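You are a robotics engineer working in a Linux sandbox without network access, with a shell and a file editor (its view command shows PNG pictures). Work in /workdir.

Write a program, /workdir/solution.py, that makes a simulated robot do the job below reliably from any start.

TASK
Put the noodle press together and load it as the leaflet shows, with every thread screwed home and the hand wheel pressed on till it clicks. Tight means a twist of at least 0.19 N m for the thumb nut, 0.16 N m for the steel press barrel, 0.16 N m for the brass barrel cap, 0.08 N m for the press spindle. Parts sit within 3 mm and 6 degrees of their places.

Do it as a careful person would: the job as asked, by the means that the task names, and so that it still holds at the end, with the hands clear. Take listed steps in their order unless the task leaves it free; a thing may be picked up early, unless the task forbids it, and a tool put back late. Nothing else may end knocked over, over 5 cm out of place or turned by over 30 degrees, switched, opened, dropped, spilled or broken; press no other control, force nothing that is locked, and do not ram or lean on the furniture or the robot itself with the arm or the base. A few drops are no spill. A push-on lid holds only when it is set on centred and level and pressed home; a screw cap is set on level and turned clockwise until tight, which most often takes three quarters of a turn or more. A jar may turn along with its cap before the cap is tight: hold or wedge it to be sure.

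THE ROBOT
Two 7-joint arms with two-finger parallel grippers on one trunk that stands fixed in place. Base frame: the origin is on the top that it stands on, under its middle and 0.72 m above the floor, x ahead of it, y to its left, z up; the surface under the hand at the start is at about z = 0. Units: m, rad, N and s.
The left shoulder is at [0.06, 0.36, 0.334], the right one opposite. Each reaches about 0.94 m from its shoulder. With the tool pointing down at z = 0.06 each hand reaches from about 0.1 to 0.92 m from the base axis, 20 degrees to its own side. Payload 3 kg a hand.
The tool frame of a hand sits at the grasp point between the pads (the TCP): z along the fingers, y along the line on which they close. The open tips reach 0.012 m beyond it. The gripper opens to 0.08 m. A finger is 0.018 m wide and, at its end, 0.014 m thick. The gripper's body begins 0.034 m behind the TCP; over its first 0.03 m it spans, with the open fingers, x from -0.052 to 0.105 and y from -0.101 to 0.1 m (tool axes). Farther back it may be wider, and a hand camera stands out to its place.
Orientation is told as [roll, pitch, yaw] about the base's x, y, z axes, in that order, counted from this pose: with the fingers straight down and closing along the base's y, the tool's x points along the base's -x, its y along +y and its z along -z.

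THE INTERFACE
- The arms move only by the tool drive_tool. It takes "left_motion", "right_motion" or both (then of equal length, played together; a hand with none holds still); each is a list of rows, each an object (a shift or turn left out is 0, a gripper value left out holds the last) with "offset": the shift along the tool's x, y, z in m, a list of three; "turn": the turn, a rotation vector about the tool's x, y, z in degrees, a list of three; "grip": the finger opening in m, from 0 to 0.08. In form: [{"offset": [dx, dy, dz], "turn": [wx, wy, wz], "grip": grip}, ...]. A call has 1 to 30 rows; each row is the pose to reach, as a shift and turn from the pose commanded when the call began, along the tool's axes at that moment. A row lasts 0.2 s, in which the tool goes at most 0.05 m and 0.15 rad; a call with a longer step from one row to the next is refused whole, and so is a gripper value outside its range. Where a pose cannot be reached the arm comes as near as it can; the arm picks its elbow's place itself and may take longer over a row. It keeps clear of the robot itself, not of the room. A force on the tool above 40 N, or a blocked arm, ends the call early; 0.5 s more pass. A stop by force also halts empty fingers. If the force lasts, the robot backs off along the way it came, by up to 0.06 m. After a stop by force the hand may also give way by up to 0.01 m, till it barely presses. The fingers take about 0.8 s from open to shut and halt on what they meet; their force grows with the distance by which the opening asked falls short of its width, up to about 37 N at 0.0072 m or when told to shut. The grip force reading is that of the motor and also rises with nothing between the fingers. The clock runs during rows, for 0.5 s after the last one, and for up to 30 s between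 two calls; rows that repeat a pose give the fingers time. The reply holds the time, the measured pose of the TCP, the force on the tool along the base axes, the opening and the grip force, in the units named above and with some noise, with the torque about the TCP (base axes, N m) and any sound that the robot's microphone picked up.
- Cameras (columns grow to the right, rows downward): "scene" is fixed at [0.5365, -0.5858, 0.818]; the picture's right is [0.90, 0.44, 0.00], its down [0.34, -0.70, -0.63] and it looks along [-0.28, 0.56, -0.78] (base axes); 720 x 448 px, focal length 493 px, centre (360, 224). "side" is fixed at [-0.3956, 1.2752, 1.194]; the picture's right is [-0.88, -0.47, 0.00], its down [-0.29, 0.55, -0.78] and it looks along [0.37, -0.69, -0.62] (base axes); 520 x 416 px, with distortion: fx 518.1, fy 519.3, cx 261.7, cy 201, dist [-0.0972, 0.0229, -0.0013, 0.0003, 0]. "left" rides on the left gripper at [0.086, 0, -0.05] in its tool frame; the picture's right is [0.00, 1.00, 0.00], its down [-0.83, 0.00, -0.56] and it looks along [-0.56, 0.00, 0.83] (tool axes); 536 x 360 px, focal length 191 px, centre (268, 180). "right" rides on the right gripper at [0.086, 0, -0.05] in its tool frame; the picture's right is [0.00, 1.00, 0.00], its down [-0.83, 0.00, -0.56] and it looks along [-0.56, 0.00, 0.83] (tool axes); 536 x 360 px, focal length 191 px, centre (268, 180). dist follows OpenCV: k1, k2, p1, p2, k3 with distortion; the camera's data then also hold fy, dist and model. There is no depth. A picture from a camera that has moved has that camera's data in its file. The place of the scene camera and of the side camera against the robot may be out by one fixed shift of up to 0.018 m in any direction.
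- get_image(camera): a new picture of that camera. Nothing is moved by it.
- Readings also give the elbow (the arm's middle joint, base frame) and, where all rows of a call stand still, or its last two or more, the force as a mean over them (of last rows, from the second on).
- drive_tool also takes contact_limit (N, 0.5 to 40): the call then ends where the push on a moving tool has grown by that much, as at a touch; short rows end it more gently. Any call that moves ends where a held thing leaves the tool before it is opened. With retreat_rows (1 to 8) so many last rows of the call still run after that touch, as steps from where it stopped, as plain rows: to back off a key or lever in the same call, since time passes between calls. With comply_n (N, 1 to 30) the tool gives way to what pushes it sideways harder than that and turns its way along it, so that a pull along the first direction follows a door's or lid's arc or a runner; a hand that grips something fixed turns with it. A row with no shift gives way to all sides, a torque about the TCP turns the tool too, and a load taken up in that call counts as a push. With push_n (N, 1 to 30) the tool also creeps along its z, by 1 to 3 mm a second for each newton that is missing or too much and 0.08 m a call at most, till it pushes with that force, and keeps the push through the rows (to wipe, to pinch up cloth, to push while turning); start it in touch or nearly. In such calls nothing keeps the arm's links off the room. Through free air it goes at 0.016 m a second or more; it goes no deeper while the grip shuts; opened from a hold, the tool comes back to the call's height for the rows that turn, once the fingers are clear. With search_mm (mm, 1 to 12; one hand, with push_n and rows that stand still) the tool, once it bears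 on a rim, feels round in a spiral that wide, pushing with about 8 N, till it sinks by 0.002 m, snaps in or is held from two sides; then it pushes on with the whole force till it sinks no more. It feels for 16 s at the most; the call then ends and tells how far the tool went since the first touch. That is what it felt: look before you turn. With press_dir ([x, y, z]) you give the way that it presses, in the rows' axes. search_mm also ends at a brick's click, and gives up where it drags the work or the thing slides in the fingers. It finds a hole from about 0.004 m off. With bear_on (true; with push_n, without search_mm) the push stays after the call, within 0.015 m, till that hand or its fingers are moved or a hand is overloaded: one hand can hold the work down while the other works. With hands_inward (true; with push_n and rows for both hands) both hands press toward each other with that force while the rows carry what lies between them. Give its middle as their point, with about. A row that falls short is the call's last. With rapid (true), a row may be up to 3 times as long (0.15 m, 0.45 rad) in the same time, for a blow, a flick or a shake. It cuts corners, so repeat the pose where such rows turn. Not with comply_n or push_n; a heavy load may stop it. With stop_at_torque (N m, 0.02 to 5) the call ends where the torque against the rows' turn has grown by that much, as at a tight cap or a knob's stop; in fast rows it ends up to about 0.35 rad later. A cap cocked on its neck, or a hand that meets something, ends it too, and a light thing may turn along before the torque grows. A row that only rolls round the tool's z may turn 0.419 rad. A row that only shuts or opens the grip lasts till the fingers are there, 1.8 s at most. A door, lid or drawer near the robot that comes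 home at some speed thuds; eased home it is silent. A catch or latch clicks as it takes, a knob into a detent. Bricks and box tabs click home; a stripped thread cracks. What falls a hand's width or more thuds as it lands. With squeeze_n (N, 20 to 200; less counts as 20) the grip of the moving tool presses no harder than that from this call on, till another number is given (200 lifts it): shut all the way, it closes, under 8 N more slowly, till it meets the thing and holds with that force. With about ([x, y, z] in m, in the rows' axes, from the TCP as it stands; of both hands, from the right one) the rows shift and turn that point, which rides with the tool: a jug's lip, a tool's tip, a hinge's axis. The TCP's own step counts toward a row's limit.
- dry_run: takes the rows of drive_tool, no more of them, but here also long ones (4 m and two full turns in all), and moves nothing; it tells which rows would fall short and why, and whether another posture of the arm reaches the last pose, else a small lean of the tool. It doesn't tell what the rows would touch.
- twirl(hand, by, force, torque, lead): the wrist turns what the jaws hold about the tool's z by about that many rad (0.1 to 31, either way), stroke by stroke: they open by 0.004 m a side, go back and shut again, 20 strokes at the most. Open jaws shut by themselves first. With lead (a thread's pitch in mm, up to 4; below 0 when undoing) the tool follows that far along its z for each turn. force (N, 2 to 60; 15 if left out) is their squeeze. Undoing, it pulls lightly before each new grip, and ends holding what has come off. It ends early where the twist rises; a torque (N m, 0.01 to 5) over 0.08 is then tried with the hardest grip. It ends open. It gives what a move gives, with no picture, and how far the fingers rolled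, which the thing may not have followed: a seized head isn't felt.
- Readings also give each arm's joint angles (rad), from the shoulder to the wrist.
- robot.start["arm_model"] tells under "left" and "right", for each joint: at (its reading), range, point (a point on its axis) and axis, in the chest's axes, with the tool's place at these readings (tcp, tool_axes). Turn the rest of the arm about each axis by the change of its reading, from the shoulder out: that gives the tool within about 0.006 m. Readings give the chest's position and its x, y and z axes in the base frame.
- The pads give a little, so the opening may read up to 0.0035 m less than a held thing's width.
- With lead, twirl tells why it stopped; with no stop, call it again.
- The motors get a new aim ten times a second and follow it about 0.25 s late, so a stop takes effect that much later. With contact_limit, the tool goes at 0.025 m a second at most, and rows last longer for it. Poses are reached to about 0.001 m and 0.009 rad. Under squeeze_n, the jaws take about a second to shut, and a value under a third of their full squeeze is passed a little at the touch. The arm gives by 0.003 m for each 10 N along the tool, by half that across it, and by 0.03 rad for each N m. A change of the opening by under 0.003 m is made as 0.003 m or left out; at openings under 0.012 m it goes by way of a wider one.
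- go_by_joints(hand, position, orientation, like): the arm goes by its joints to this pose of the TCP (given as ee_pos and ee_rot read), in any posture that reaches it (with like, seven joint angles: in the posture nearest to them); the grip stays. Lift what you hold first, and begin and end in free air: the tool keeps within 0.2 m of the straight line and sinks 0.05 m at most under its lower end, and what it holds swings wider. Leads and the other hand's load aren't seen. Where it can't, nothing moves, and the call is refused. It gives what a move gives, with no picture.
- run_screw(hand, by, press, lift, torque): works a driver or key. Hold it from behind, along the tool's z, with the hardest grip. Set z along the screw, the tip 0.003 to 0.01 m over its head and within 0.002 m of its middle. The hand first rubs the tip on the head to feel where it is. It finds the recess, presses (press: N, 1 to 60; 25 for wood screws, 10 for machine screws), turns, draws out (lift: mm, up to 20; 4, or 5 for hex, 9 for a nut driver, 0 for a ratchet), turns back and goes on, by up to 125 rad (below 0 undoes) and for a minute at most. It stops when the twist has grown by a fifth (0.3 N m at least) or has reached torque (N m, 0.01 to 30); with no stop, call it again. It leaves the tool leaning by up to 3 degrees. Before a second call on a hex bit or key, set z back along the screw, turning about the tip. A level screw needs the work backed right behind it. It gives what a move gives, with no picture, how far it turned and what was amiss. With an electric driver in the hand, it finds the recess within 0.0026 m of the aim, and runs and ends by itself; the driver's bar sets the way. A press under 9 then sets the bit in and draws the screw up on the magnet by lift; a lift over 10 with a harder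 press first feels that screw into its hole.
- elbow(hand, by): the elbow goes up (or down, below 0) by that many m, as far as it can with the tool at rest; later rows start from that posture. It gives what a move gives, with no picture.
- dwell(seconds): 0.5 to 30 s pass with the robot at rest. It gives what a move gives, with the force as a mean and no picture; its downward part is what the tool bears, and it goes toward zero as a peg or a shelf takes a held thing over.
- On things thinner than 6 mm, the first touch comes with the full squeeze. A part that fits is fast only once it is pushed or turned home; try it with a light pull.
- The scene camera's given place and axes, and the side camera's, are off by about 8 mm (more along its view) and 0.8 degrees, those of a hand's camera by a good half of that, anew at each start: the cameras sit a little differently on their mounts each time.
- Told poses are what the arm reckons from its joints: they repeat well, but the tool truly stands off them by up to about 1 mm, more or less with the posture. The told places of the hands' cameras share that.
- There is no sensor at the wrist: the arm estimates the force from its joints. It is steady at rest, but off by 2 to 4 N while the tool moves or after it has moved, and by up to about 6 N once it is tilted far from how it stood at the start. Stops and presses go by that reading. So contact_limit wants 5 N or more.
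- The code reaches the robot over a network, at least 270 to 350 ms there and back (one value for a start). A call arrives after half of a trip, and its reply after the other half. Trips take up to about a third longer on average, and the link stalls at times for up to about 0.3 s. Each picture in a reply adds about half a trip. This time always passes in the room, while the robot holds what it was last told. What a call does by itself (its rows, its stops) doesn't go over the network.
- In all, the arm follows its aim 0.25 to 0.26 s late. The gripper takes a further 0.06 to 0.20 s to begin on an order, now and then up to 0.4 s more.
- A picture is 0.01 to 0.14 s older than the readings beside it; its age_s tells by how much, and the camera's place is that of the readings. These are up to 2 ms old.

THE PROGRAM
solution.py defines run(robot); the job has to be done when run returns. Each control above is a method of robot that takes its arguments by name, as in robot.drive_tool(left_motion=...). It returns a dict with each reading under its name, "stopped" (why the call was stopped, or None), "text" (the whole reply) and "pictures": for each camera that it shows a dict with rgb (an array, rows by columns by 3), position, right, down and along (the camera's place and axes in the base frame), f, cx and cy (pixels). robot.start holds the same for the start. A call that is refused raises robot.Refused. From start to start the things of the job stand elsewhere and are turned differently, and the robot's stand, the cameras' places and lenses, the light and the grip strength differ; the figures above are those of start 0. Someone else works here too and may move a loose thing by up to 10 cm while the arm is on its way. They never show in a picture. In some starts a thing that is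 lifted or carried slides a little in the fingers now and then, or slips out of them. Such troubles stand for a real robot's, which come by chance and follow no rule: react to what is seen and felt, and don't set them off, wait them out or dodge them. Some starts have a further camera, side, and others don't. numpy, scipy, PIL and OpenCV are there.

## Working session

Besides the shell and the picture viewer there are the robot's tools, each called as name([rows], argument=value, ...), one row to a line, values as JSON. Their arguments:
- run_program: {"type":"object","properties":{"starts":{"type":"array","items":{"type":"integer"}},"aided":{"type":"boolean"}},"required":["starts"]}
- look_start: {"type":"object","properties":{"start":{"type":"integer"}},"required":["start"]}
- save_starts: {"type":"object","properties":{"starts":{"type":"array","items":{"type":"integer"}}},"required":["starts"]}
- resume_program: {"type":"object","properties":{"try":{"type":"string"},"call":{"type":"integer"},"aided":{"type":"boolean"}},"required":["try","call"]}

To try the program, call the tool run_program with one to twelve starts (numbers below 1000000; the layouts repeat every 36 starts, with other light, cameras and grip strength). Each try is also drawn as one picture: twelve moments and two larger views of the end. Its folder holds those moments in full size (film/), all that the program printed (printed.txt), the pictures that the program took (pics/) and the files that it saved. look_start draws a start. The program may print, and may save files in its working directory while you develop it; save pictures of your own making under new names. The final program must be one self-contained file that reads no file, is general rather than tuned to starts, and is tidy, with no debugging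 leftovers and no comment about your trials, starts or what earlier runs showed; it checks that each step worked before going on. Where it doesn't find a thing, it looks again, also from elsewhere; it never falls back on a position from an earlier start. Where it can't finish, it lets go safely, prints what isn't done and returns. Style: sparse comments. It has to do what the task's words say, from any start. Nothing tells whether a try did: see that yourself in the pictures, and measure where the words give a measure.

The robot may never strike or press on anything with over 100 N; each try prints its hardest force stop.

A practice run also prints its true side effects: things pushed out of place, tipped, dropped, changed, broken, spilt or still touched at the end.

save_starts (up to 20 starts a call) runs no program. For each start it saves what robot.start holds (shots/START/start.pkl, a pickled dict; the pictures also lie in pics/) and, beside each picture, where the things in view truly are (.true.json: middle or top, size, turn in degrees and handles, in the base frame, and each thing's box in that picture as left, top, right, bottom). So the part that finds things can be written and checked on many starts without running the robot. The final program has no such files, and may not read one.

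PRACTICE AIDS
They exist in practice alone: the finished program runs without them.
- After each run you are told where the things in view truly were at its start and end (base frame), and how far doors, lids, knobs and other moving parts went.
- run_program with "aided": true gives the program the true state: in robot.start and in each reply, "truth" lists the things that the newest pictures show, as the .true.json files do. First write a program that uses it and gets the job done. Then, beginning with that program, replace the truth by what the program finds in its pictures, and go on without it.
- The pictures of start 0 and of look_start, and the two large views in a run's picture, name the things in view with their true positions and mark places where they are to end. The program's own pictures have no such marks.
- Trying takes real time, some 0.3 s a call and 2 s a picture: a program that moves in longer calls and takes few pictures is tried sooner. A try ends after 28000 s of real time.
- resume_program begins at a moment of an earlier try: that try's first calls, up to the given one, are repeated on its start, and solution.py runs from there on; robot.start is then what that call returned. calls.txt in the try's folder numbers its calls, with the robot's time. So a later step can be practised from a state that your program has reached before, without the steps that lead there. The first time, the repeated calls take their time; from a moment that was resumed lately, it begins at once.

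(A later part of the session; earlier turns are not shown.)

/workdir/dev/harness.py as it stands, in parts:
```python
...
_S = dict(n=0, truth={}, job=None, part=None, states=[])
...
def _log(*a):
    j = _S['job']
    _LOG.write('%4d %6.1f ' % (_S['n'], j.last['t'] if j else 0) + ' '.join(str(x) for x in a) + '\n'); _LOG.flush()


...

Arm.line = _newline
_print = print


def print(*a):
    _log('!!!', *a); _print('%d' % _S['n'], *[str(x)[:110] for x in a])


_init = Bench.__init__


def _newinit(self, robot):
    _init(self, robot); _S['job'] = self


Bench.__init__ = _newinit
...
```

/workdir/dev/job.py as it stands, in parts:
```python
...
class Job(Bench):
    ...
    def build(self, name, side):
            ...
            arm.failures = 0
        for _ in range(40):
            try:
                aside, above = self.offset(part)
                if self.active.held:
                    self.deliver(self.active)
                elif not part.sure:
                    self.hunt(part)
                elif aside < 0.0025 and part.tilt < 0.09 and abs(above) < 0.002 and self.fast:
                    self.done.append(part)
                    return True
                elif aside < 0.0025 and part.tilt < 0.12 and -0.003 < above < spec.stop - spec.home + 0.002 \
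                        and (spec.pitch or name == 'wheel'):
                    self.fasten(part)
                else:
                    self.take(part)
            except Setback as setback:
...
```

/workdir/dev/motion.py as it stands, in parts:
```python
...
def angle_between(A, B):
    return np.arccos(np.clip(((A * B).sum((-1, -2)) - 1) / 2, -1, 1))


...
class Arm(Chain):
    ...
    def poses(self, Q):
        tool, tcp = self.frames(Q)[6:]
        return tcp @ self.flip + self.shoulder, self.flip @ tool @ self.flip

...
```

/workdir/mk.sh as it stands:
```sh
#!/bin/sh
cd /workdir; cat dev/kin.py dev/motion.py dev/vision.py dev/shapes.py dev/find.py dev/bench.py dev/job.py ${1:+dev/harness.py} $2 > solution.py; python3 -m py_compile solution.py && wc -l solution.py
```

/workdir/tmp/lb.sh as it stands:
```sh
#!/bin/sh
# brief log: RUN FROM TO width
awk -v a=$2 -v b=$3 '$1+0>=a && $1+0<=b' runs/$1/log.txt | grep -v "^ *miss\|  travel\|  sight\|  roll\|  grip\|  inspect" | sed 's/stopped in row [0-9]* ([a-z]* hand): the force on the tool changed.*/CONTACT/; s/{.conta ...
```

```bash
cd /workdir; python3 - <<'E'
def sub(f,a,b):
    s=open(f).read(); assert s.count(a)==1,(f,a,s.count(a)); open(f,'w').write(s.replace(a,b))
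sub('dev/job.py',"part.tilt < 0.09 and abs(above) < 0.002 and self.fast","part.tilt < 0.09 and -0.004 < above < 0.0025 and self.fast")
sub('dev/harness.py',"Arm.line = _newline\n","""Arm.line = _newline
_drive = Arm.drive


def _newdrive(a, poses, *x, **k):
    r = _drive(a, poses, *x, **k)
    if not r and not a.bot.last['stopped']:
        i = min(range(len(poses)), key=lambda i: np.linalg.norm(poses[i][0] - a.p) + 0.1 * angle_between(poses[i][1], a.R))
        _log('drive fell short: nearest row', i, 'of', len(poses), (a.p - poses[i][0]) * 1000, '%.0f mrad' % (1000 * angle_between(poses[i][1], a.R)), a.bot.last['text'][:200].replace('\\n', ' '))
    return r


Arm.drive = _newdrive
""")
sub('dev/harness.py',"    _log('!!!', *a); _print(","    _log('!!!', *a)\n    if _S.get('said') != a: _print(")
s=open('dev/harness.py').read().replace("for x in a])\n\n\n_init","for x in a])\n    _S['said'] = a\n\n\n_init"); open('dev/harness.py','w').write(s)
E
./mk.sh dev
```

```text
1726 solution.py
```

run_program(starts=[2,3,6,8,13,18,27,34], aided=true)

```text
start 2: the program ran to its end; ended at 2267 s after 986 calls; force stops 0; side effects: sp dough broken; picture: runs/025_start2/film.png
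truly, at the start (base frame, m): press leg middle [0.335, 0.101, 0.048], turned -92.0 degrees; press leg middle [0.333, 0.051, 0.048], turned -92.0 degrees; green catch dish middle [0.158, -0.228, 0.011], turned 89.0 degrees; blue press bridge middle [0.436, -0.194, 0.01], turned -82.0 degrees; pierced brass die middle [0.41, -0.583, 0.004], turned -10.0 degrees; red seal ring middle [0.312, -0.484, 0.004], turned -20.0 degrees; rice dough plug middle [0.465, -0.346, 0.017], turned -123.0 degrees; wooden piston middle [0.407, -0.406, 0.011], turned 4.0 degrees; thumb nut middle [0.259, -0.318, 0.008], turned 88.0 degrees; thumb nut middle [0.219, -0.054, 0.008], turned -172.0 degrees; steel press barrel middle [0.165, -0.443, 0.032], turned 19.0 degrees; brass barrel cap middle [0.168, -0.559, 0.013], turned 110.0 degrees; press spindle middle [0.288, -0.071, 0.011], turned 75.0 degrees; black hand wheel middle [0.491, -0.462, 0.009], turned 43.0 degrees; leaflet middle [0.622, -0.177, 0.121], turned -89.0 degrees; pan support middle [0.357, 0.169, 0.048], turned 0.0 degrees
truly, at the end (base frame, m): press leg middle [0.315, -0.132, 0.053], turned -93.0 degrees; press leg middle [0.315, -0.268, 0.053], turned -92.0 degrees; green catch dish middle [0.316, -0.2, 0.021], turned -46.0 degrees; blue press bridge middle [0.315, -0.2, 0.084], turned -89.0 degrees; pierced brass die middle [0.315, -0.2, 0.088], turned 19.0 degrees; red seal ring middle [0.315, -0.199, 0.096], turned 40.0 degrees; rice dough plug middle [0.316, -0.2, 0.109], turned 14.0 degrees; wooden piston middle [0.315, -0.2, 0.137], turned -101.0 degrees; thumb nut middle [0.315, -0.268, 0.091], turned 179.0 degrees; thumb nut middle [0.315, -0.132, 0.091], turned -99.0 degrees; steel press barrel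 middle [0.315, -0.2, 0.118], turned 154.0 degrees; brass barrel cap middle [0.315, -0.2, 0.153], turned -162.0 degrees; press spindle middle [0.315, -0.2, 0.18], turned 48.0 degrees; black hand wheel middle [0.315, -0.2, 0.207], turned 164.0 degrees; small dough ball middle [0.22, -0.845, 0.021], turned -70.0 degrees; burner frame middle [0.326, 0.47, 0.023], turned -90.0 degrees
609 dough: the fingers did not close on it
624 dough: it is not in the fingers
688 dough: no hand can take it where it lies
986 the press is built and loaded
t 2267 cpu 138 rss 268

start 3: the program ran to its end; ended at 2307 s after 1046 calls; force stops 0; side effects: none; picture: runs/025_start3/film.png
truly, at the start (base frame, m): press leg middle [0.434, 0.307, 0.048], turned -106.0 degrees; press leg middle [0.42, 0.259, 0.048], turned -106.0 degrees; green catch dish middle [0.121, 0.03, 0.011], turned -94.0 degrees; blue press bridge middle [0.43, 0.048, 0.01], turned -79.0 degrees; pierced brass die middle [0.361, -0.116, 0.004], turned -52.0 degrees; red seal ring middle [0.111, -0.075, 0.004], turned -162.0 degrees; rice dough plug middle [0.283, -0.115, 0.017], turned 54.0 degrees; wooden piston middle [0.178, 0.136, 0.011], turned 147.0 degrees; thumb nut middle [0.114, 0.23, 0.008], turned -38.0 degrees; thumb nut middle [0.239, 0.115, 0.008], turned -141.0 degrees; steel press barrel middle [0.353, -0.253, 0.032], turned -32.0 degrees; brass barrel cap middle [0.12, -0.217, 0.013], turned -112.0 degrees; press spindle middle [0.186, 0.239, 0.011], turned 115.0 degrees; black hand wheel middle [0.443, -0.174, 0.009], turned 70.0 degrees; pan support middle [0.357, 0.463, 0.048], turned 0.0 degrees; pan support middle [0.357, 0.419, 0.048], turned 0.0 degrees
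truly, at the end (base frame, m): press leg middle [0.315, 0.118, 0.053], turned -93.0 degrees; press leg middle [0.315, -0.018, 0.053], turned 177.0 degrees; green catch dish middle [0.315, 0.051, 0.021], turned -66.0 degrees; blue press bridge middle [0.314, 0.049, 0.084], turned -90.0 degrees; pierced brass die middle [0.314, 0.05, 0.088], turned -55.0 degrees; red seal ring middle [0.314, 0.05, 0.096], turned -132.0 degrees; rice dough plug middle [0.314, 0.049, 0.109], turned 114.0 degrees; wooden piston middle [0.314, 0.049, 0.137], turned 131.0 degrees; thumb nut middle [0.315, 0.118, 0.091], turned -139.0 degrees; thumb nut middle [0.315, -0.018, 0.091], turned -50.0 degrees; steel press barrel middle [0.314, 0.049, 0.118], turned -62.0 degrees; brass barrel cap middle [0.314, 0.049, 0.153], turned 144.0 degrees; press spindle middle [0.314, 0.049, 0.18], turned -29.0 degrees; black hand wheel middle [0.314, 0.049, 0.207], turned 116.0 degrees; burner frame middle [0.326, 0.72, 0.023], turned -90.0 degrees; pan support middle [0.357, 0.551, 0.048], turned 0.0 degrees
138 catch dish: it is not in the fingers
677 dough: it was not where it had been
1046 the press is built and loaded
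t 2307 cpu 119 rss 265

start 6: the program ran to its end; ended at 1518 s after 739 calls; force stops 2, the hardest at 40 N; side effects: none; picture: runs/025_start6/film.png
truly, at the start (base frame, m): press leg middle [0.335, 0.29, 0.048], turned -81.0 degrees; press leg middle [0.343, 0.24, 0.048], turned -81.0 degrees; green catch dish middle [0.079, 0.108, 0.011], turned -89.0 degrees; blue press bridge middle [0.385, 0.0, 0.01], turned -90.0 degrees; pierced brass die middle [0.162, -0.168, 0.004], turned -60.0 degrees; red seal ring middle [0.206, -0.306, 0.004], turned 107.0 degrees; rice dough plug middle [0.313, -0.365, 0.017], turned 9.0 degrees; wooden piston middle [0.385, -0.153, 0.011], turned -138.0 degrees; thumb nut middle [0.199, 0.214, 0.008], turned 92.0 degrees; thumb nut middle [0.187, 0.128, 0.008], turned -31.0 degrees; steel press barrel middle [0.403, -0.351, 0.032], turned 6.0 degrees; brass barrel cap middle [-0.015, -0.185, 0.013], turned 95.0 degrees; press spindle middle [0.322, 0.024, 0.015], turned -32.0 degrees; black hand wheel middle [0.106, -0.029, 0.009], turned -29.0 degrees; leaflet middle [0.552, -0.051, 0.121], turned -89.0 degrees; leg rack middle [0.343, 0.24, 0.011], turned -81.0 degrees
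truly, at the end (base frame, m): press leg middle [0.265, 0.068, 0.053], turned -93.0 degrees; press leg middle [0.265, -0.068, 0.053], turned -93.0 degrees; green catch dish middle [0.265, 0.0, 0.021], turned -105.0 degrees; blue press bridge middle [0.265, -0.001, 0.084], turned -90.0 degrees; pierced brass die middle [0.265, -0.001, 0.088], turned -52.0 degrees; red seal ring middle [0.265, 0.0, 0.096], turned 122.0 degrees; rice dough plug middle [0.313, -0.365, 0.017], turned 9.0 degrees; wooden piston middle [0.385, -0.153, 0.011], turned -138.0 degrees; thumb nut middle [0.265, 0.068, 0.091], turned 168.0 degrees; thumb nut middle [0.265, -0.068, 0.091], turned -141.0 degrees; steel press barrel middle [0.499, -0.372, 0.027], turned 73.0 degrees; brass barrel cap middle [-0.015, -0.185, 0.013], turned 95.0 degrees; press spindle middle [0.304, -0.233, 0.011], turned 66.0 degrees; black hand wheel middle [0.106, -0.029, 0.009], turned -29.0 degrees; leaflet middle [0.539, 0.67, 0.121], turned -90.0 degrees; burner frame middle [0.276, 0.67, 0.023], turned -90.0 degrees
278 bridge: the fingers did not close on it
286 bridge: it was not where it had been
549 die: it is not in the fingers
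687 barrel: it is not in the fingers
723 barrel: the right arm was held up on its way
739 not done: barrel, dough, piston, barrel cap, spindle, hand wheel
t 1518 cpu 121 rss 269

start 8: the program ran to its end; ended at 1647 s after 744 calls; force stops 0; side effects: none; picture: runs/025_start8/film.png
truly, at the start (base frame, m): press leg middle [0.423, 0.166, 0.048], turned -79.0 degrees; press leg middle [0.432, 0.117, 0.048], turned -79.0 degrees; green catch dish middle [0.309, 0.193, 0.011], turned 2.0 degrees; blue press bridge middle [0.12, 0.069, 0.01], turned 100.0 degrees; pierced brass die middle [0.204, -0.102, 0.004], turned 123.0 degrees; red seal ring middle [0.171, -0.191, 0.004], turned 147.0 degrees; rice dough plug middle [0.307, -0.218, 0.017], turned -129.0 degrees; wooden piston middle [0.386, -0.368, 0.011], turned 178.0 degrees; thumb nut middle [0.222, 0.046, 0.008], turned -63.0 degrees; thumb nut middle [0.203, 0.216, 0.008], turned 78.0 degrees; steel press barrel middle [0.504, -0.312, 0.032], turned 178.0 degrees; brass barrel cap middle [0.445, -0.029, 0.013], turned -141.0 degrees; press spindle middle [0.553, 0.222, 0.011], turned 10.0 degrees; black hand wheel middle [0.394, -0.249, 0.009], turned -113.0 degrees; leaflet middle [0.622, -0.04, 0.121], turned -89.0 degrees; pan support middle [0.357, 0.369, 0.048], turned 0.0 degrees
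truly, at the end (base frame, m): press leg middle [0.315, 0.068, 0.053], turned -93.0 degrees; press leg middle [0.315, -0.068, 0.053], turned -92.0 degrees; green catch dish middle [0.316, 0.0, 0.021], turned -73.0 degrees; blue press bridge middle [0.315, -0.001, 0.084], turned 91.0 degrees; pierced brass die middle [0.315, -0.001, 0.088], turned 139.0 degrees; red seal ring middle [0.315, -0.001, 0.096], turned 164.0 degrees; rice dough plug middle [0.314, -0.002, 0.109], turned -138.0 degrees; wooden piston middle [0.315, -0.001, 0.137], turned 179.0 degrees; thumb nut middle [0.315, -0.068, 0.091], turned 14.0 degrees; thumb nut middle [0.315, 0.068, 0.091], turned 139.0 degrees; steel press barrel middle [0.315, -0.001, 0.118], turned -151.0 degrees; brass barrel cap middle [0.315, -0.001, 0.153], turned -115.0 degrees; press spindle middle [0.555, 0.213, 0.011], turned -62.0 degrees; black hand wheel middle [0.394, -0.249, 0.009], turned -113.0 degrees; leg rack middle [0.433, 0.117, 0.011], turned -80.0 degrees; pan support middle [0.357, 0.369, 0.048], turned 0.0 degrees
614 dough: it is not in the fingers
671 barrel cap: the fingers met something on their way down
744 spindle: the left arm found no way
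744 spindle: the left arm has no way to its rest
744 the left arm has no way to its rest
744 the left arm has no way to its rest
744 the left arm has no way to its rest
744 not done: spindle, hand wheel
t 1647 cpu 334 rss 282

start 13: the program ran to its end; ended at 2518 s after 1183 calls; force stops 0; side effects: none; picture: runs/025_start13/film.png
truly, at the start (base frame, m): press leg middle [0.39, 0.267, 0.048], turned -90.0 degrees; press leg middle [0.39, 0.217, 0.048], turned -90.0 degrees; green catch dish middle [0.153, -0.06, 0.011], turned 68.0 degrees; blue press bridge middle [0.421, -0.039, 0.01], turned -98.0 degrees; pierced brass die middle [0.191, 0.053, 0.004], turned -165.0 degrees; red seal ring middle [0.411, -0.188, 0.004], turned 142.0 degrees; rice dough plug middle [0.307, -0.165, 0.017], turned 78.0 degrees; wooden piston middle [0.297, 0.162, 0.011], turned 146.0 degrees; thumb nut middle [0.219, 0.138, 0.008], turned 173.0 degrees; thumb nut middle [0.142, 0.245, 0.008], turned 127.0 degrees; steel press barrel middle [0.279, -0.398, 0.032], turned -109.0 degrees; brass barrel cap middle [0.457, -0.389, 0.013], turned -26.0 degrees; press spindle middle [0.498, 0.226, 0.011], turned -68.0 degrees; black hand wheel middle [0.122, -0.234, 0.009], turned -58.0 degrees; leaflet middle [0.599, -0.053, 0.121], turned -89.0 degrees; pan support middle [0.357, 0.369, 0.048], turned 0.0 degrees
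truly, at the end (base frame, m): press leg middle [0.315, 0.068, 0.053], turned -93.0 degrees; press leg middle [0.315, -0.068, 0.053], turned -93.0 degrees; green catch dish middle [0.316, 0.0, 0.021], turned 85.0 degrees; blue press bridge middle [0.315, 0.0, 0.084], turned -89.0 degrees; pierced brass die middle [0.314, 0.0, 0.088], turned -150.0 degrees; red seal ring middle [0.315, 0.0, 0.096], turned -158.0 degrees; rice dough plug middle [0.314, 0.0, 0.109], turned 77.0 degrees; wooden piston middle [0.314, 0.0, 0.137], turned 143.0 degrees; thumb nut middle [0.315, -0.068, 0.091], turned 67.0 degrees; thumb nut middle [0.315, 0.068, 0.091], turned 76.0 degrees; steel press barrel middle [0.315, 0.0, 0.118], turned -123.0 degrees; brass barrel cap middle [0.315, 0.0, 0.153], turned 47.0 degrees; press spindle middle [0.315, 0.0, 0.18], turned 45.0 degrees; black hand wheel middle [0.315, 0.0, 0.207], turned -118.0 degrees; burner frame middle [0.326, 0.67, 0.023], turned -90.0 degrees; small dough ball middle [0.22, -0.725, 0.021], turned -20.0 degrees
245 bridge: it is not in the fingers
472 thumb nut: it is not in the fingers
592 die: it is not in the fingers
723 barrel: the left arm was held up on its way
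794 dough: it is not in the fingers
841 dough: the fingers did not close on it
858 dough: it is not in the fingers
1183 the press is built and loaded
t 2518 cpu 124 rss 278

start 18: the program ran to its end; ended at 2081 s after 872 calls; force stops 0; side effects: none; picture: runs/025_start18/film.png
truly, at the start (base frame, m): press leg middle [0.345, 0.255, 0.048], turned -88.0 degrees; press leg middle [0.347, 0.206, 0.048], turned -88.0 degrees; green catch dish middle [0.184, 0.091, 0.011], turned 148.0 degrees; blue press bridge middle [0.426, 0.011, 0.01], turned 89.0 degrees; pierced brass die middle [0.084, -0.18, 0.004], turned 37.0 degrees; red seal ring middle [0.357, -0.152, 0.004], turned 122.0 degrees; rice dough plug middle [0.224, -0.177, 0.017], turned -75.0 degrees; wooden piston middle [0.34, -0.368, 0.011], turned -162.0 degrees; thumb nut middle [0.28, 0.181, 0.008], turned 136.0 degrees; thumb nut middle [0.487, 0.345, 0.008], turned 152.0 degrees; steel press barrel middle [0.444, -0.212, 0.032], turned 33.0 degrees; brass barrel cap middle [0.272, -0.27, 0.013], turned -126.0 degrees; press spindle middle [0.436, 0.224, 0.011], turned -173.0 degrees; black hand wheel middle [0.457, -0.35, 0.009], turned 154.0 degrees; leaflet middle [0.624, -0.007, 0.121], turned -89.0 degrees; pan support middle [0.357, 0.457, 0.048], turned 0.0 degrees
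truly, at the end (base frame, m): press leg middle [0.315, 0.068, 0.053], turned -93.0 degrees; press leg middle [0.315, -0.068, 0.053], turned -92.0 degrees; green catch dish middle [0.316, 0.0, 0.021], turned -167.0 degrees; blue press bridge middle [0.314, -0.001, 0.084], turned 90.0 degrees; pierced brass die middle [0.315, -0.001, 0.088], turned -69.0 degrees; red seal ring middle [0.314, -0.001, 0.096], turned 165.0 degrees; rice dough plug middle [0.315, -0.001, 0.109], turned 0.0 degrees; wooden piston middle [0.314, -0.001, 0.137], turned 170.0 degrees; thumb nut middle [0.315, -0.068, 0.091], turned 62.0 degrees; thumb nut middle [0.315, 0.068, 0.091], turned 47.0 degrees; steel press barrel middle [0.314, -0.001, 0.118], turned -11.0 degrees; brass barrel cap middle [0.314, -0.001, 0.153], turned -142.0 degrees; press spindle middle [0.314, -0.001, 0.18], turned -93.0 degrees; black hand wheel middle [0.314, -0.001, 0.207], turned -131.0 degrees; burner frame middle [0.326, 0.67, 0.023], turned -90.0 degrees; small dough ball middle [0.22, -0.725, 0.021], turned -20.0 degrees
truly, parts that move: second left window handle turns from 0 (shut) to 90 (open) degrees: 0 at the start, 0 to 0 on the way, 0 at the end
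453 die: the fingers met something on their way down
872 the press is built and loaded
t 2081 cpu 78 rss 280

start 27: the program ran to its end; ended at 1872 s after 843 calls; force stops 9, the hardest at 63 N; side effects: none; picture: runs/025_start27/film.png
truly, at the start (base frame, m): press leg middle [0.365, 0.3, 0.048], turned -90.0 degrees; press leg middle [0.365, 0.25, 0.048], turned -90.0 degrees; green catch dish middle [0.098, 0.224, 0.011], turned -65.0 degrees; blue press bridge middle [0.383, 0.05, 0.01], turned -91.0 degrees; pierced brass die middle [0.18, -0.132, 0.004], turned 107.0 degrees; red seal ring middle [0.414, -0.246, 0.004], turned 123.0 degrees; rice dough plug middle [0.161, -0.244, 0.017], turned 55.0 degrees; wooden piston middle [0.297, -0.315, 0.011], turned -5.0 degrees; thumb nut middle [0.153, 0.113, 0.008], turned 145.0 degrees; thumb nut middle [0.298, 0.312, 0.008], turned 44.0 degrees; steel press barrel middle [0.326, -0.14, 0.032], turned 65.0 degrees; brass barrel cap middle [0.116, -0.008, 0.013], turned 88.0 degrees; press spindle middle [0.253, 0.19, 0.011], turned 98.0 degrees; black hand wheel middle [0.502, -0.251, 0.009], turned -104.0 degrees; leaflet middle [0.56, 0.024, 0.121], turned -92.0 degrees; pan support middle [0.307, 0.419, 0.048], turned 0.0 degrees
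truly, at the end (base frame, m): press leg middle [0.265, 0.118, 0.053], turned -93.0 degrees; press leg middle [0.265, -0.018, 0.053], turned -93.0 degrees; green catch dish middle [0.266, 0.051, 0.021], turned 101.0 degrees; blue press bridge middle [0.265, 0.049, 0.084], turned -89.0 degrees; pierced brass die middle [0.265, 0.049, 0.088], turned 168.0 degrees; red seal ring middle [0.264, 0.049, 0.096], turned -177.0 degrees; rice dough plug middle [0.264, 0.049, 0.109], turned -52.0 degrees; wooden piston middle [0.264, 0.049, 0.137], turned -50.0 degrees; thumb nut middle [0.265, -0.018, 0.091], turned -152.0 degrees; thumb nut middle [0.265, 0.118, 0.091], turned -86.0 degrees; steel press barrel middle [0.265, 0.049, 0.118], turned 36.0 degrees; brass barrel cap middle [0.265, 0.049, 0.153], turned 100.0 degrees; press spindle middle [0.277, -0.047, 0.011], turned 91.0 degrees; black hand wheel middle [0.47, -0.328, 0.009], turned -32.0 degrees; pan support middle [0.307, 0.551, 0.048], turned 0.0 degrees; leaflet middle [0.539, 0.72, 0.121], turned -90.0 degrees
truly, parts that move: second left window handle turns from 0 (shut) to 90 (open) degrees: 0 at the start, 0 to 0 on the way, 0 at the end
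102 the right arm was held up on its way
477 seal ring: the fingers did not close on it
485 seal ring: it was not where it had been
617 dough: the fingers did not close on it
672 dough: it is not in the fingers
823 spindle: the left arm was held up on its way
843 not done: spindle, hand wheel
t 1872 cpu 113 rss 266

start 34: the program ran to its end; ended at 1986 s after 1048 calls; force stops 0; side effects: sp dough is still touched; picture: runs/025_start34/film.png
truly, at the start (base frame, m): press leg middle [0.445, 0.225, 0.048], turned -86.0 degrees; press leg middle [0.448, 0.175, 0.048], turned -86.0 degrees; green catch dish middle [0.213, 0.191, 0.011], turned -53.0 degrees; blue press bridge middle [0.438, -0.033, 0.01], turned -90.0 degrees; pierced brass die middle [0.284, -0.187, 0.004], turned -89.0 degrees; red seal ring middle [0.173, -0.278, 0.004], turned 33.0 degrees; rice dough plug middle [0.286, -0.257, 0.017], turned 158.0 degrees; wooden piston middle [0.101, -0.116, 0.011], turned 75.0 degrees; thumb nut middle [0.369, 0.117, 0.008], turned 146.0 degrees; thumb nut middle [0.312, 0.084, 0.008], turned 39.0 degrees; steel press barrel middle [0.227, -0.44, 0.032], turned 45.0 degrees; brass barrel cap middle [0.162, -0.042, 0.013], turned -10.0 degrees; press spindle middle [0.375, -0.197, 0.011], turned -23.0 degrees; black hand wheel middle [0.476, -0.371, 0.009], turned -129.0 degrees; leaflet middle [0.614, -0.1, 0.121], turned -90.0 degrees; leg rack middle [0.448, 0.175, 0.011], turned -86.0 degrees
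truly, at the end (base frame, m): press leg middle [0.315, 0.018, 0.053], turned -93.0 degrees; press leg middle [0.315, -0.118, 0.053], turned -93.0 degrees; green catch dish middle [0.315, -0.05, 0.021], turned -8.0 degrees; blue press bridge middle [0.315, -0.05, 0.084], turned -89.0 degrees; pierced brass die middle [0.315, -0.051, 0.088], turned -104.0 degrees; red seal ring middle [0.315, -0.05, 0.096], turned 143.0 degrees; rice dough plug middle [0.347, -0.695, 0.281], turned -56.0 degrees; wooden piston middle [0.101, -0.116, 0.011], turned 75.0 degrees; thumb nut middle [0.315, 0.018, 0.091], turned 118.0 degrees; thumb nut middle [0.315, -0.118, 0.091], turned 58.0 degrees; steel press barrel middle [0.315, -0.05, 0.118], turned 127.0 degrees; brass barrel cap middle [0.162, -0.042, 0.013], turned -10.0 degrees; press spindle middle [0.375, -0.197, 0.011], turned -23.0 degrees; black hand wheel middle [0.476, -0.371, 0.009], turned -129.0 degrees; burner frame middle [0.326, 0.62, 0.023], turned -90.0 degrees; small dough ball middle [0.22, -0.695, 0.021], turned -70.0 degrees
271 thumb nut: the fingers met something on their way down
658 dough: the left arm was held up on its way
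698 dough: the left arm found no way
757 dough: it is not in the fingers
781 dough: the left arm was held up on its way
932 dough: it is not in the fingers
1048 not done: dough, piston, barrel cap, spindle, hand wheel
t 1986 cpu 123 rss 266
```

```bash
cd /workdir; for s in 2 3 8 13 18 27 34; do echo "-- $s"; awk '/BUILD \(.dough/{f=1} /BUILD \(.piston/{f=0} f' runs/025_start$s/log.txt | grep "  grip\|!!!\|feel\|hunted" | sed 's/ F \[[^]]*\]//; s/\] \[[^]]*\] open/] open/; s/ q  *//; s/moved.*TRUE/TRUE/' | cut -c1-120 | grep -v "open 4[45]" | head -22; done
```

```text
-- 2
 606 1402.0    grip r [ 463.8 -345.3   34.8] open 34.9 0N
 607 1403.3    grip r [ 463.7 -345.4   35.1] open 25.2 17Nstopped in row 1 (right hand): the held thing left the tool; t
 609 1407.1 !!! dough: the fingers did not close on it
 621 1422.3    grip r [ 464.  -344.7   34.4] open 35.1 0N
 622 1423.6    grip r [ 464.  -344.8   34.4] open 29.4 3N
 624 1426.5 !!! dough: it is not in the fingers
 652 1472.6 hunted dough p[ 465.  -344.6    0. ] yaw 0.0 tilt 0.0 TRUE c[ 465. -345.   17.] foot 0 yaw -122.0 tilt 0
 664 1492.6    grip r [ 464.  -344.    34.3] open 34.7 0N
 665 1494.0    grip r [ 464.  -344.    34.2] open 30.9 1N
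 667 1496.7 feel 0.82 TRUE c[ 464. -344.   62.] foot 45 yaw -122.0 tilt 0 view 127
 677 1512.8 feel 0.80 TRUE c[ 315. -201.  197.] foot 180 yaw 13.0 tilt 0 view 128
 680 1518.1    grip r [ 314.9 -199.2  164.8] open 42.0 0N
 688 1529.6 !!! dough: no hand can take it where it lies
 699 1548.3 hunted dough p[ 315.5 -198.4   92.2] yaw 135.7 tilt 0.9 TRUE c[ 316. -200.  109.] foot 92 yaw 14.0 tilt 0
-- 3
 677 1498.8 !!! dough: it was not where it had been
 705 1549.3 hunted dough p[ 209.2 -125.5    0. ] yaw 0.0 tilt 0.0 TRUE c[ 208. -125.   17.] foot 0 yaw 54.0 tilt 0
 717 1565.8    grip l [ 208.7 -125.1   35.4] open 34.8 0N
 718 1567.1    grip l [ 208.7 -125.1   35.3] open 30.2 3Nstopped in row 1 (left hand): the held thing left the tool; the
 720 1570.3 feel 0.77 TRUE c[ 208. -125.   62.] foot 45 yaw 54.0 tilt 0 view 142
 730 1584.5 feel 0.80 TRUE c[314.  49. 196.] foot 179 yaw 114.0 tilt 0 view 143
 733 1589.7    grip l [314.2  49.8 165.6] open 41.3 0N
 752 1616.0 hunted dough p[315.2  48.9  90.8] yaw -29.9 tilt 0.0 TRUE c[314.  49. 109.] foot 92 yaw 114.0 tilt 0
-- 8
 602 1355.2    grip l [ 306.1 -218.2   34.7] open 34.8 0N
 603 1356.4    grip l [ 306.  -218.3   34.7] open 29.6 5Nstopped in row 1 (left hand): the held thing left the tool; the
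 605 1359.4 feel 0.78 TRUE c[ 307. -218.   62.] foot 45 yaw -129.0 tilt 0 view 117
 614 1371.2 !!! dough: it is not in the fingers
 625 1385.2 hunted dough p[314.1  -2.7  91.3] yaw 30.9 tilt 0.2 TRUE c[314.  -1. 109.] foot 92 yaw -138.0 tilt 0
-- 13
 792 1705.6    grip l [ 307.9 -164.9   34. ] open 35.0 0N
 793 1706.9    grip l [ 308. -165.   34.] open 29.1 25N
 794 1709.2 !!! dough: it is not in the fingers
 825 1765.9 hunted dough p[ 308.  -164.5    0. ] yaw 0.0 tilt 0.0 TRUE c[ 308. -166.   17.] foot 0 yaw 77.0 tilt 0
 838 1786.2    grip l [ 308.7 -165.7   34.4] open 35.0 0N
 839 1787.5    grip l [ 308.7 -166.    34.8] open 26.9 18N
 841 1791.3 !!! dough: the fingers did not close on it
 855 1808.8    grip l [ 309.5 -165.4   33.7] open 34.8 0N
 856 1810.1    grip l [ 309.5 -165.4   33.7] open 29.1 6N
 858 1813.3 !!! dough: it is not in the fingers
 888 1865.8 hunted dough p[ 309.1 -164.4    0. ] yaw 0.0 tilt 0.0 TRUE c[ 309. -165.   17.] foot 0 yaw 76.0 tilt 0
 901 1886.0    grip l [ 309.4 -165.5   33.7] open 34.8 0N
 902 1887.3    grip l [ 309.4 -165.6   33.7] open 29.6 3N
 904 1890.4 feel 0.79 TRUE c[ 309. -165.   62.] foot 45 yaw 76.0 tilt 0 view 177
 914 1904.1 feel 0.74 TRUE c[314.   1. 198.] foot 181 yaw 77.0 tilt 0 view 178
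 917 1909.2    grip l [315.2  -0.6 165.4] open 40.5 0N
-- 18
 618 1482.5    grip l [ 222.5 -177.4   34.3] open 34.9 0N
 619 1483.8    grip l [ 222.5 -177.3   34.2] open 30.7 3Nstopped in row 1 (left hand): the held thing left the tool; the
 621 1487.1 feel 0.86 TRUE c[ 223. -177.   62.] foot 45 yaw -75.0 tilt 0 view 118
 631 1501.2 feel 0.77 TRUE c[316.  -2. 197.] foot 180 yaw 0.0 tilt 0 view 119
 634 1506.7    grip l [314.5  -2.1 165. ] open 41.7 0N
-- 27
 614 1399.4    grip l [ 160.8 -243.6   33.6] open 35.0 0N
 615 1400.6    grip l [ 161.1 -243.6   33.7] open 27.7 4Nstopped in row 1 (left hand): the held thing left the tool; the
 617 1404.5 !!! dough: the fingers did not close on it
 629 1422.0    grip l [ 158.4 -244.2   33.1] open 35.0 0N
 630 1423.2    grip l [ 158.4 -244.2   33.1] open 31.2 1N
 632 1430.7 feel 0.95 TRUE c[ 159. -243.   62.] foot 45 yaw 56.0 tilt 0 view 122
 636 1437.2 feel 0.66 TRUE c[381. -69.  59.] foot 42 yaw -49.0 tilt 0 view 123
 639 1441.5    grip l [380.6 -68.7  33.1] open 42.2 0N
 659 1467.9    grip l [382.3 -69.7  34. ] open 35.0 0N
 660 1469.1    grip l [382.4 -69.6  33.9] open 29.3 2N
 662 1472.2 feel 0.85 TRUE c[382. -70.  62.] foot 45 yaw -55.0 tilt 0 view 128
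 672 1484.9 !!! dough: it is not in the fingers
 680 1494.3 hunted dough p[264.2  48.8  90.2] yaw -28.7 tilt 0.1 TRUE c[264.  49. 109.] foot 92 yaw -52.0 tilt 0
-- 34
 658 1543.1 !!! dough: the left arm was held up on its way
 698 1543.1 !!! dough: the left arm found no way
 738 1543.1 !!! dough: the left arm found no way
 755 1605.8    grip r [ 286.3 -256.7   34.5] open 35.0 0N
 756 1607.0    grip r [ 286.3 -256.7   34.5] open 30.0 8N
 757 1608.9 !!! dough: it is not in the fingers
 781 1657.3 !!! dough: the left arm was held up on its way
 911 1728.7 hunted dough p[ 294.  -303.8   16.8] yaw 96.1 tilt 90.0 TRUE c[ 292. -289.   16.] foot -8 yaw -176.0 tilt 88
 930 1771.8    grip r [ 291.5 -271.3   17.5] open 35.0 0N
 931 1773.0    grip r [ 291.5 -271.3   17.5] open 30.5 8N
 932 1775.0 !!! dough: it is not in the fingers
 962 1832.4 hunted dough p[ 187.6 -232.4   16.8] yaw -26.8 tilt 90.0 TRUE c[ 202. -240.   16.] foot -8 yaw -115.0 tilt 9
 975 1853.6    grip r [ 218.5 -247.6   18.2] open 35.6 0N
 976 1854.8    grip r [ 218.5 -247.6   18.1] open 30.8 1N
 977 1857.4 !!! dough: it is not in the fingers
 996 1893.7 hunted dough p[ 201.5 -236.4   16.8] yaw -26.7 tilt 90.0 TRUE c[ 216. -244.   16.] foot -8 yaw -116.0 tilt 9
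1009 1915.3    grip r [ 231.8 -252.2   18.4] open 35.0 0N
1010 1916.6    grip r [ 231.7 -252.2   18.4] open 29.7 3N
1012 1919.4 !!! dough: it is not in the fingers
1030 1955.0 hunted dough p[ 202.4 -236.5   16.8] yaw -25.1 tilt 90.0 TRUE c[ 217. -244.   16.] foot -8 yaw -115.0 tilt 9
1043 1976.5    grip r [ 233.3 -251.6   18.6] open 35.0 0N
1044 1977.8    grip r [ 233.3 -251.6   18.6] open 29.7 3N
```

```bash
cd /workdir && ls && wc -l dev/*.py && cat mk.sh
```

```text
__pycache__
dev
dev_old_022
mk.sh
pics
runs
shots
solution.py
start0
tmp
   190 dev/bench.py
   197 dev/find.py
   135 dev/harness.py
   466 dev/job.py
    83 dev/kin.py
   278 dev/motion.py
    38 dev/shapes.py
   339 dev/vision.py
    43 dev/x1.py
    50 dev/x2.py
   120 dev/x3.py
    12 dev/x3run.py
    21 dev/x4run.py
   131 dev/x5.py
    37 dev/x5run.py
    29 dev/x6run.py
    15 dev/x7run.py
    28 dev/x8.py
    32 dev/x9.py
  2244 total
#!/bin/sh
cd /workdir; cat dev/kin.py dev/motion.py dev/vision.py dev/shapes.py dev/find.py dev/bench.py dev/job.py ${1:+dev/harness.py} $2 > solution.py; python3 -m py_compile solution.py && wc -l solution.py
```

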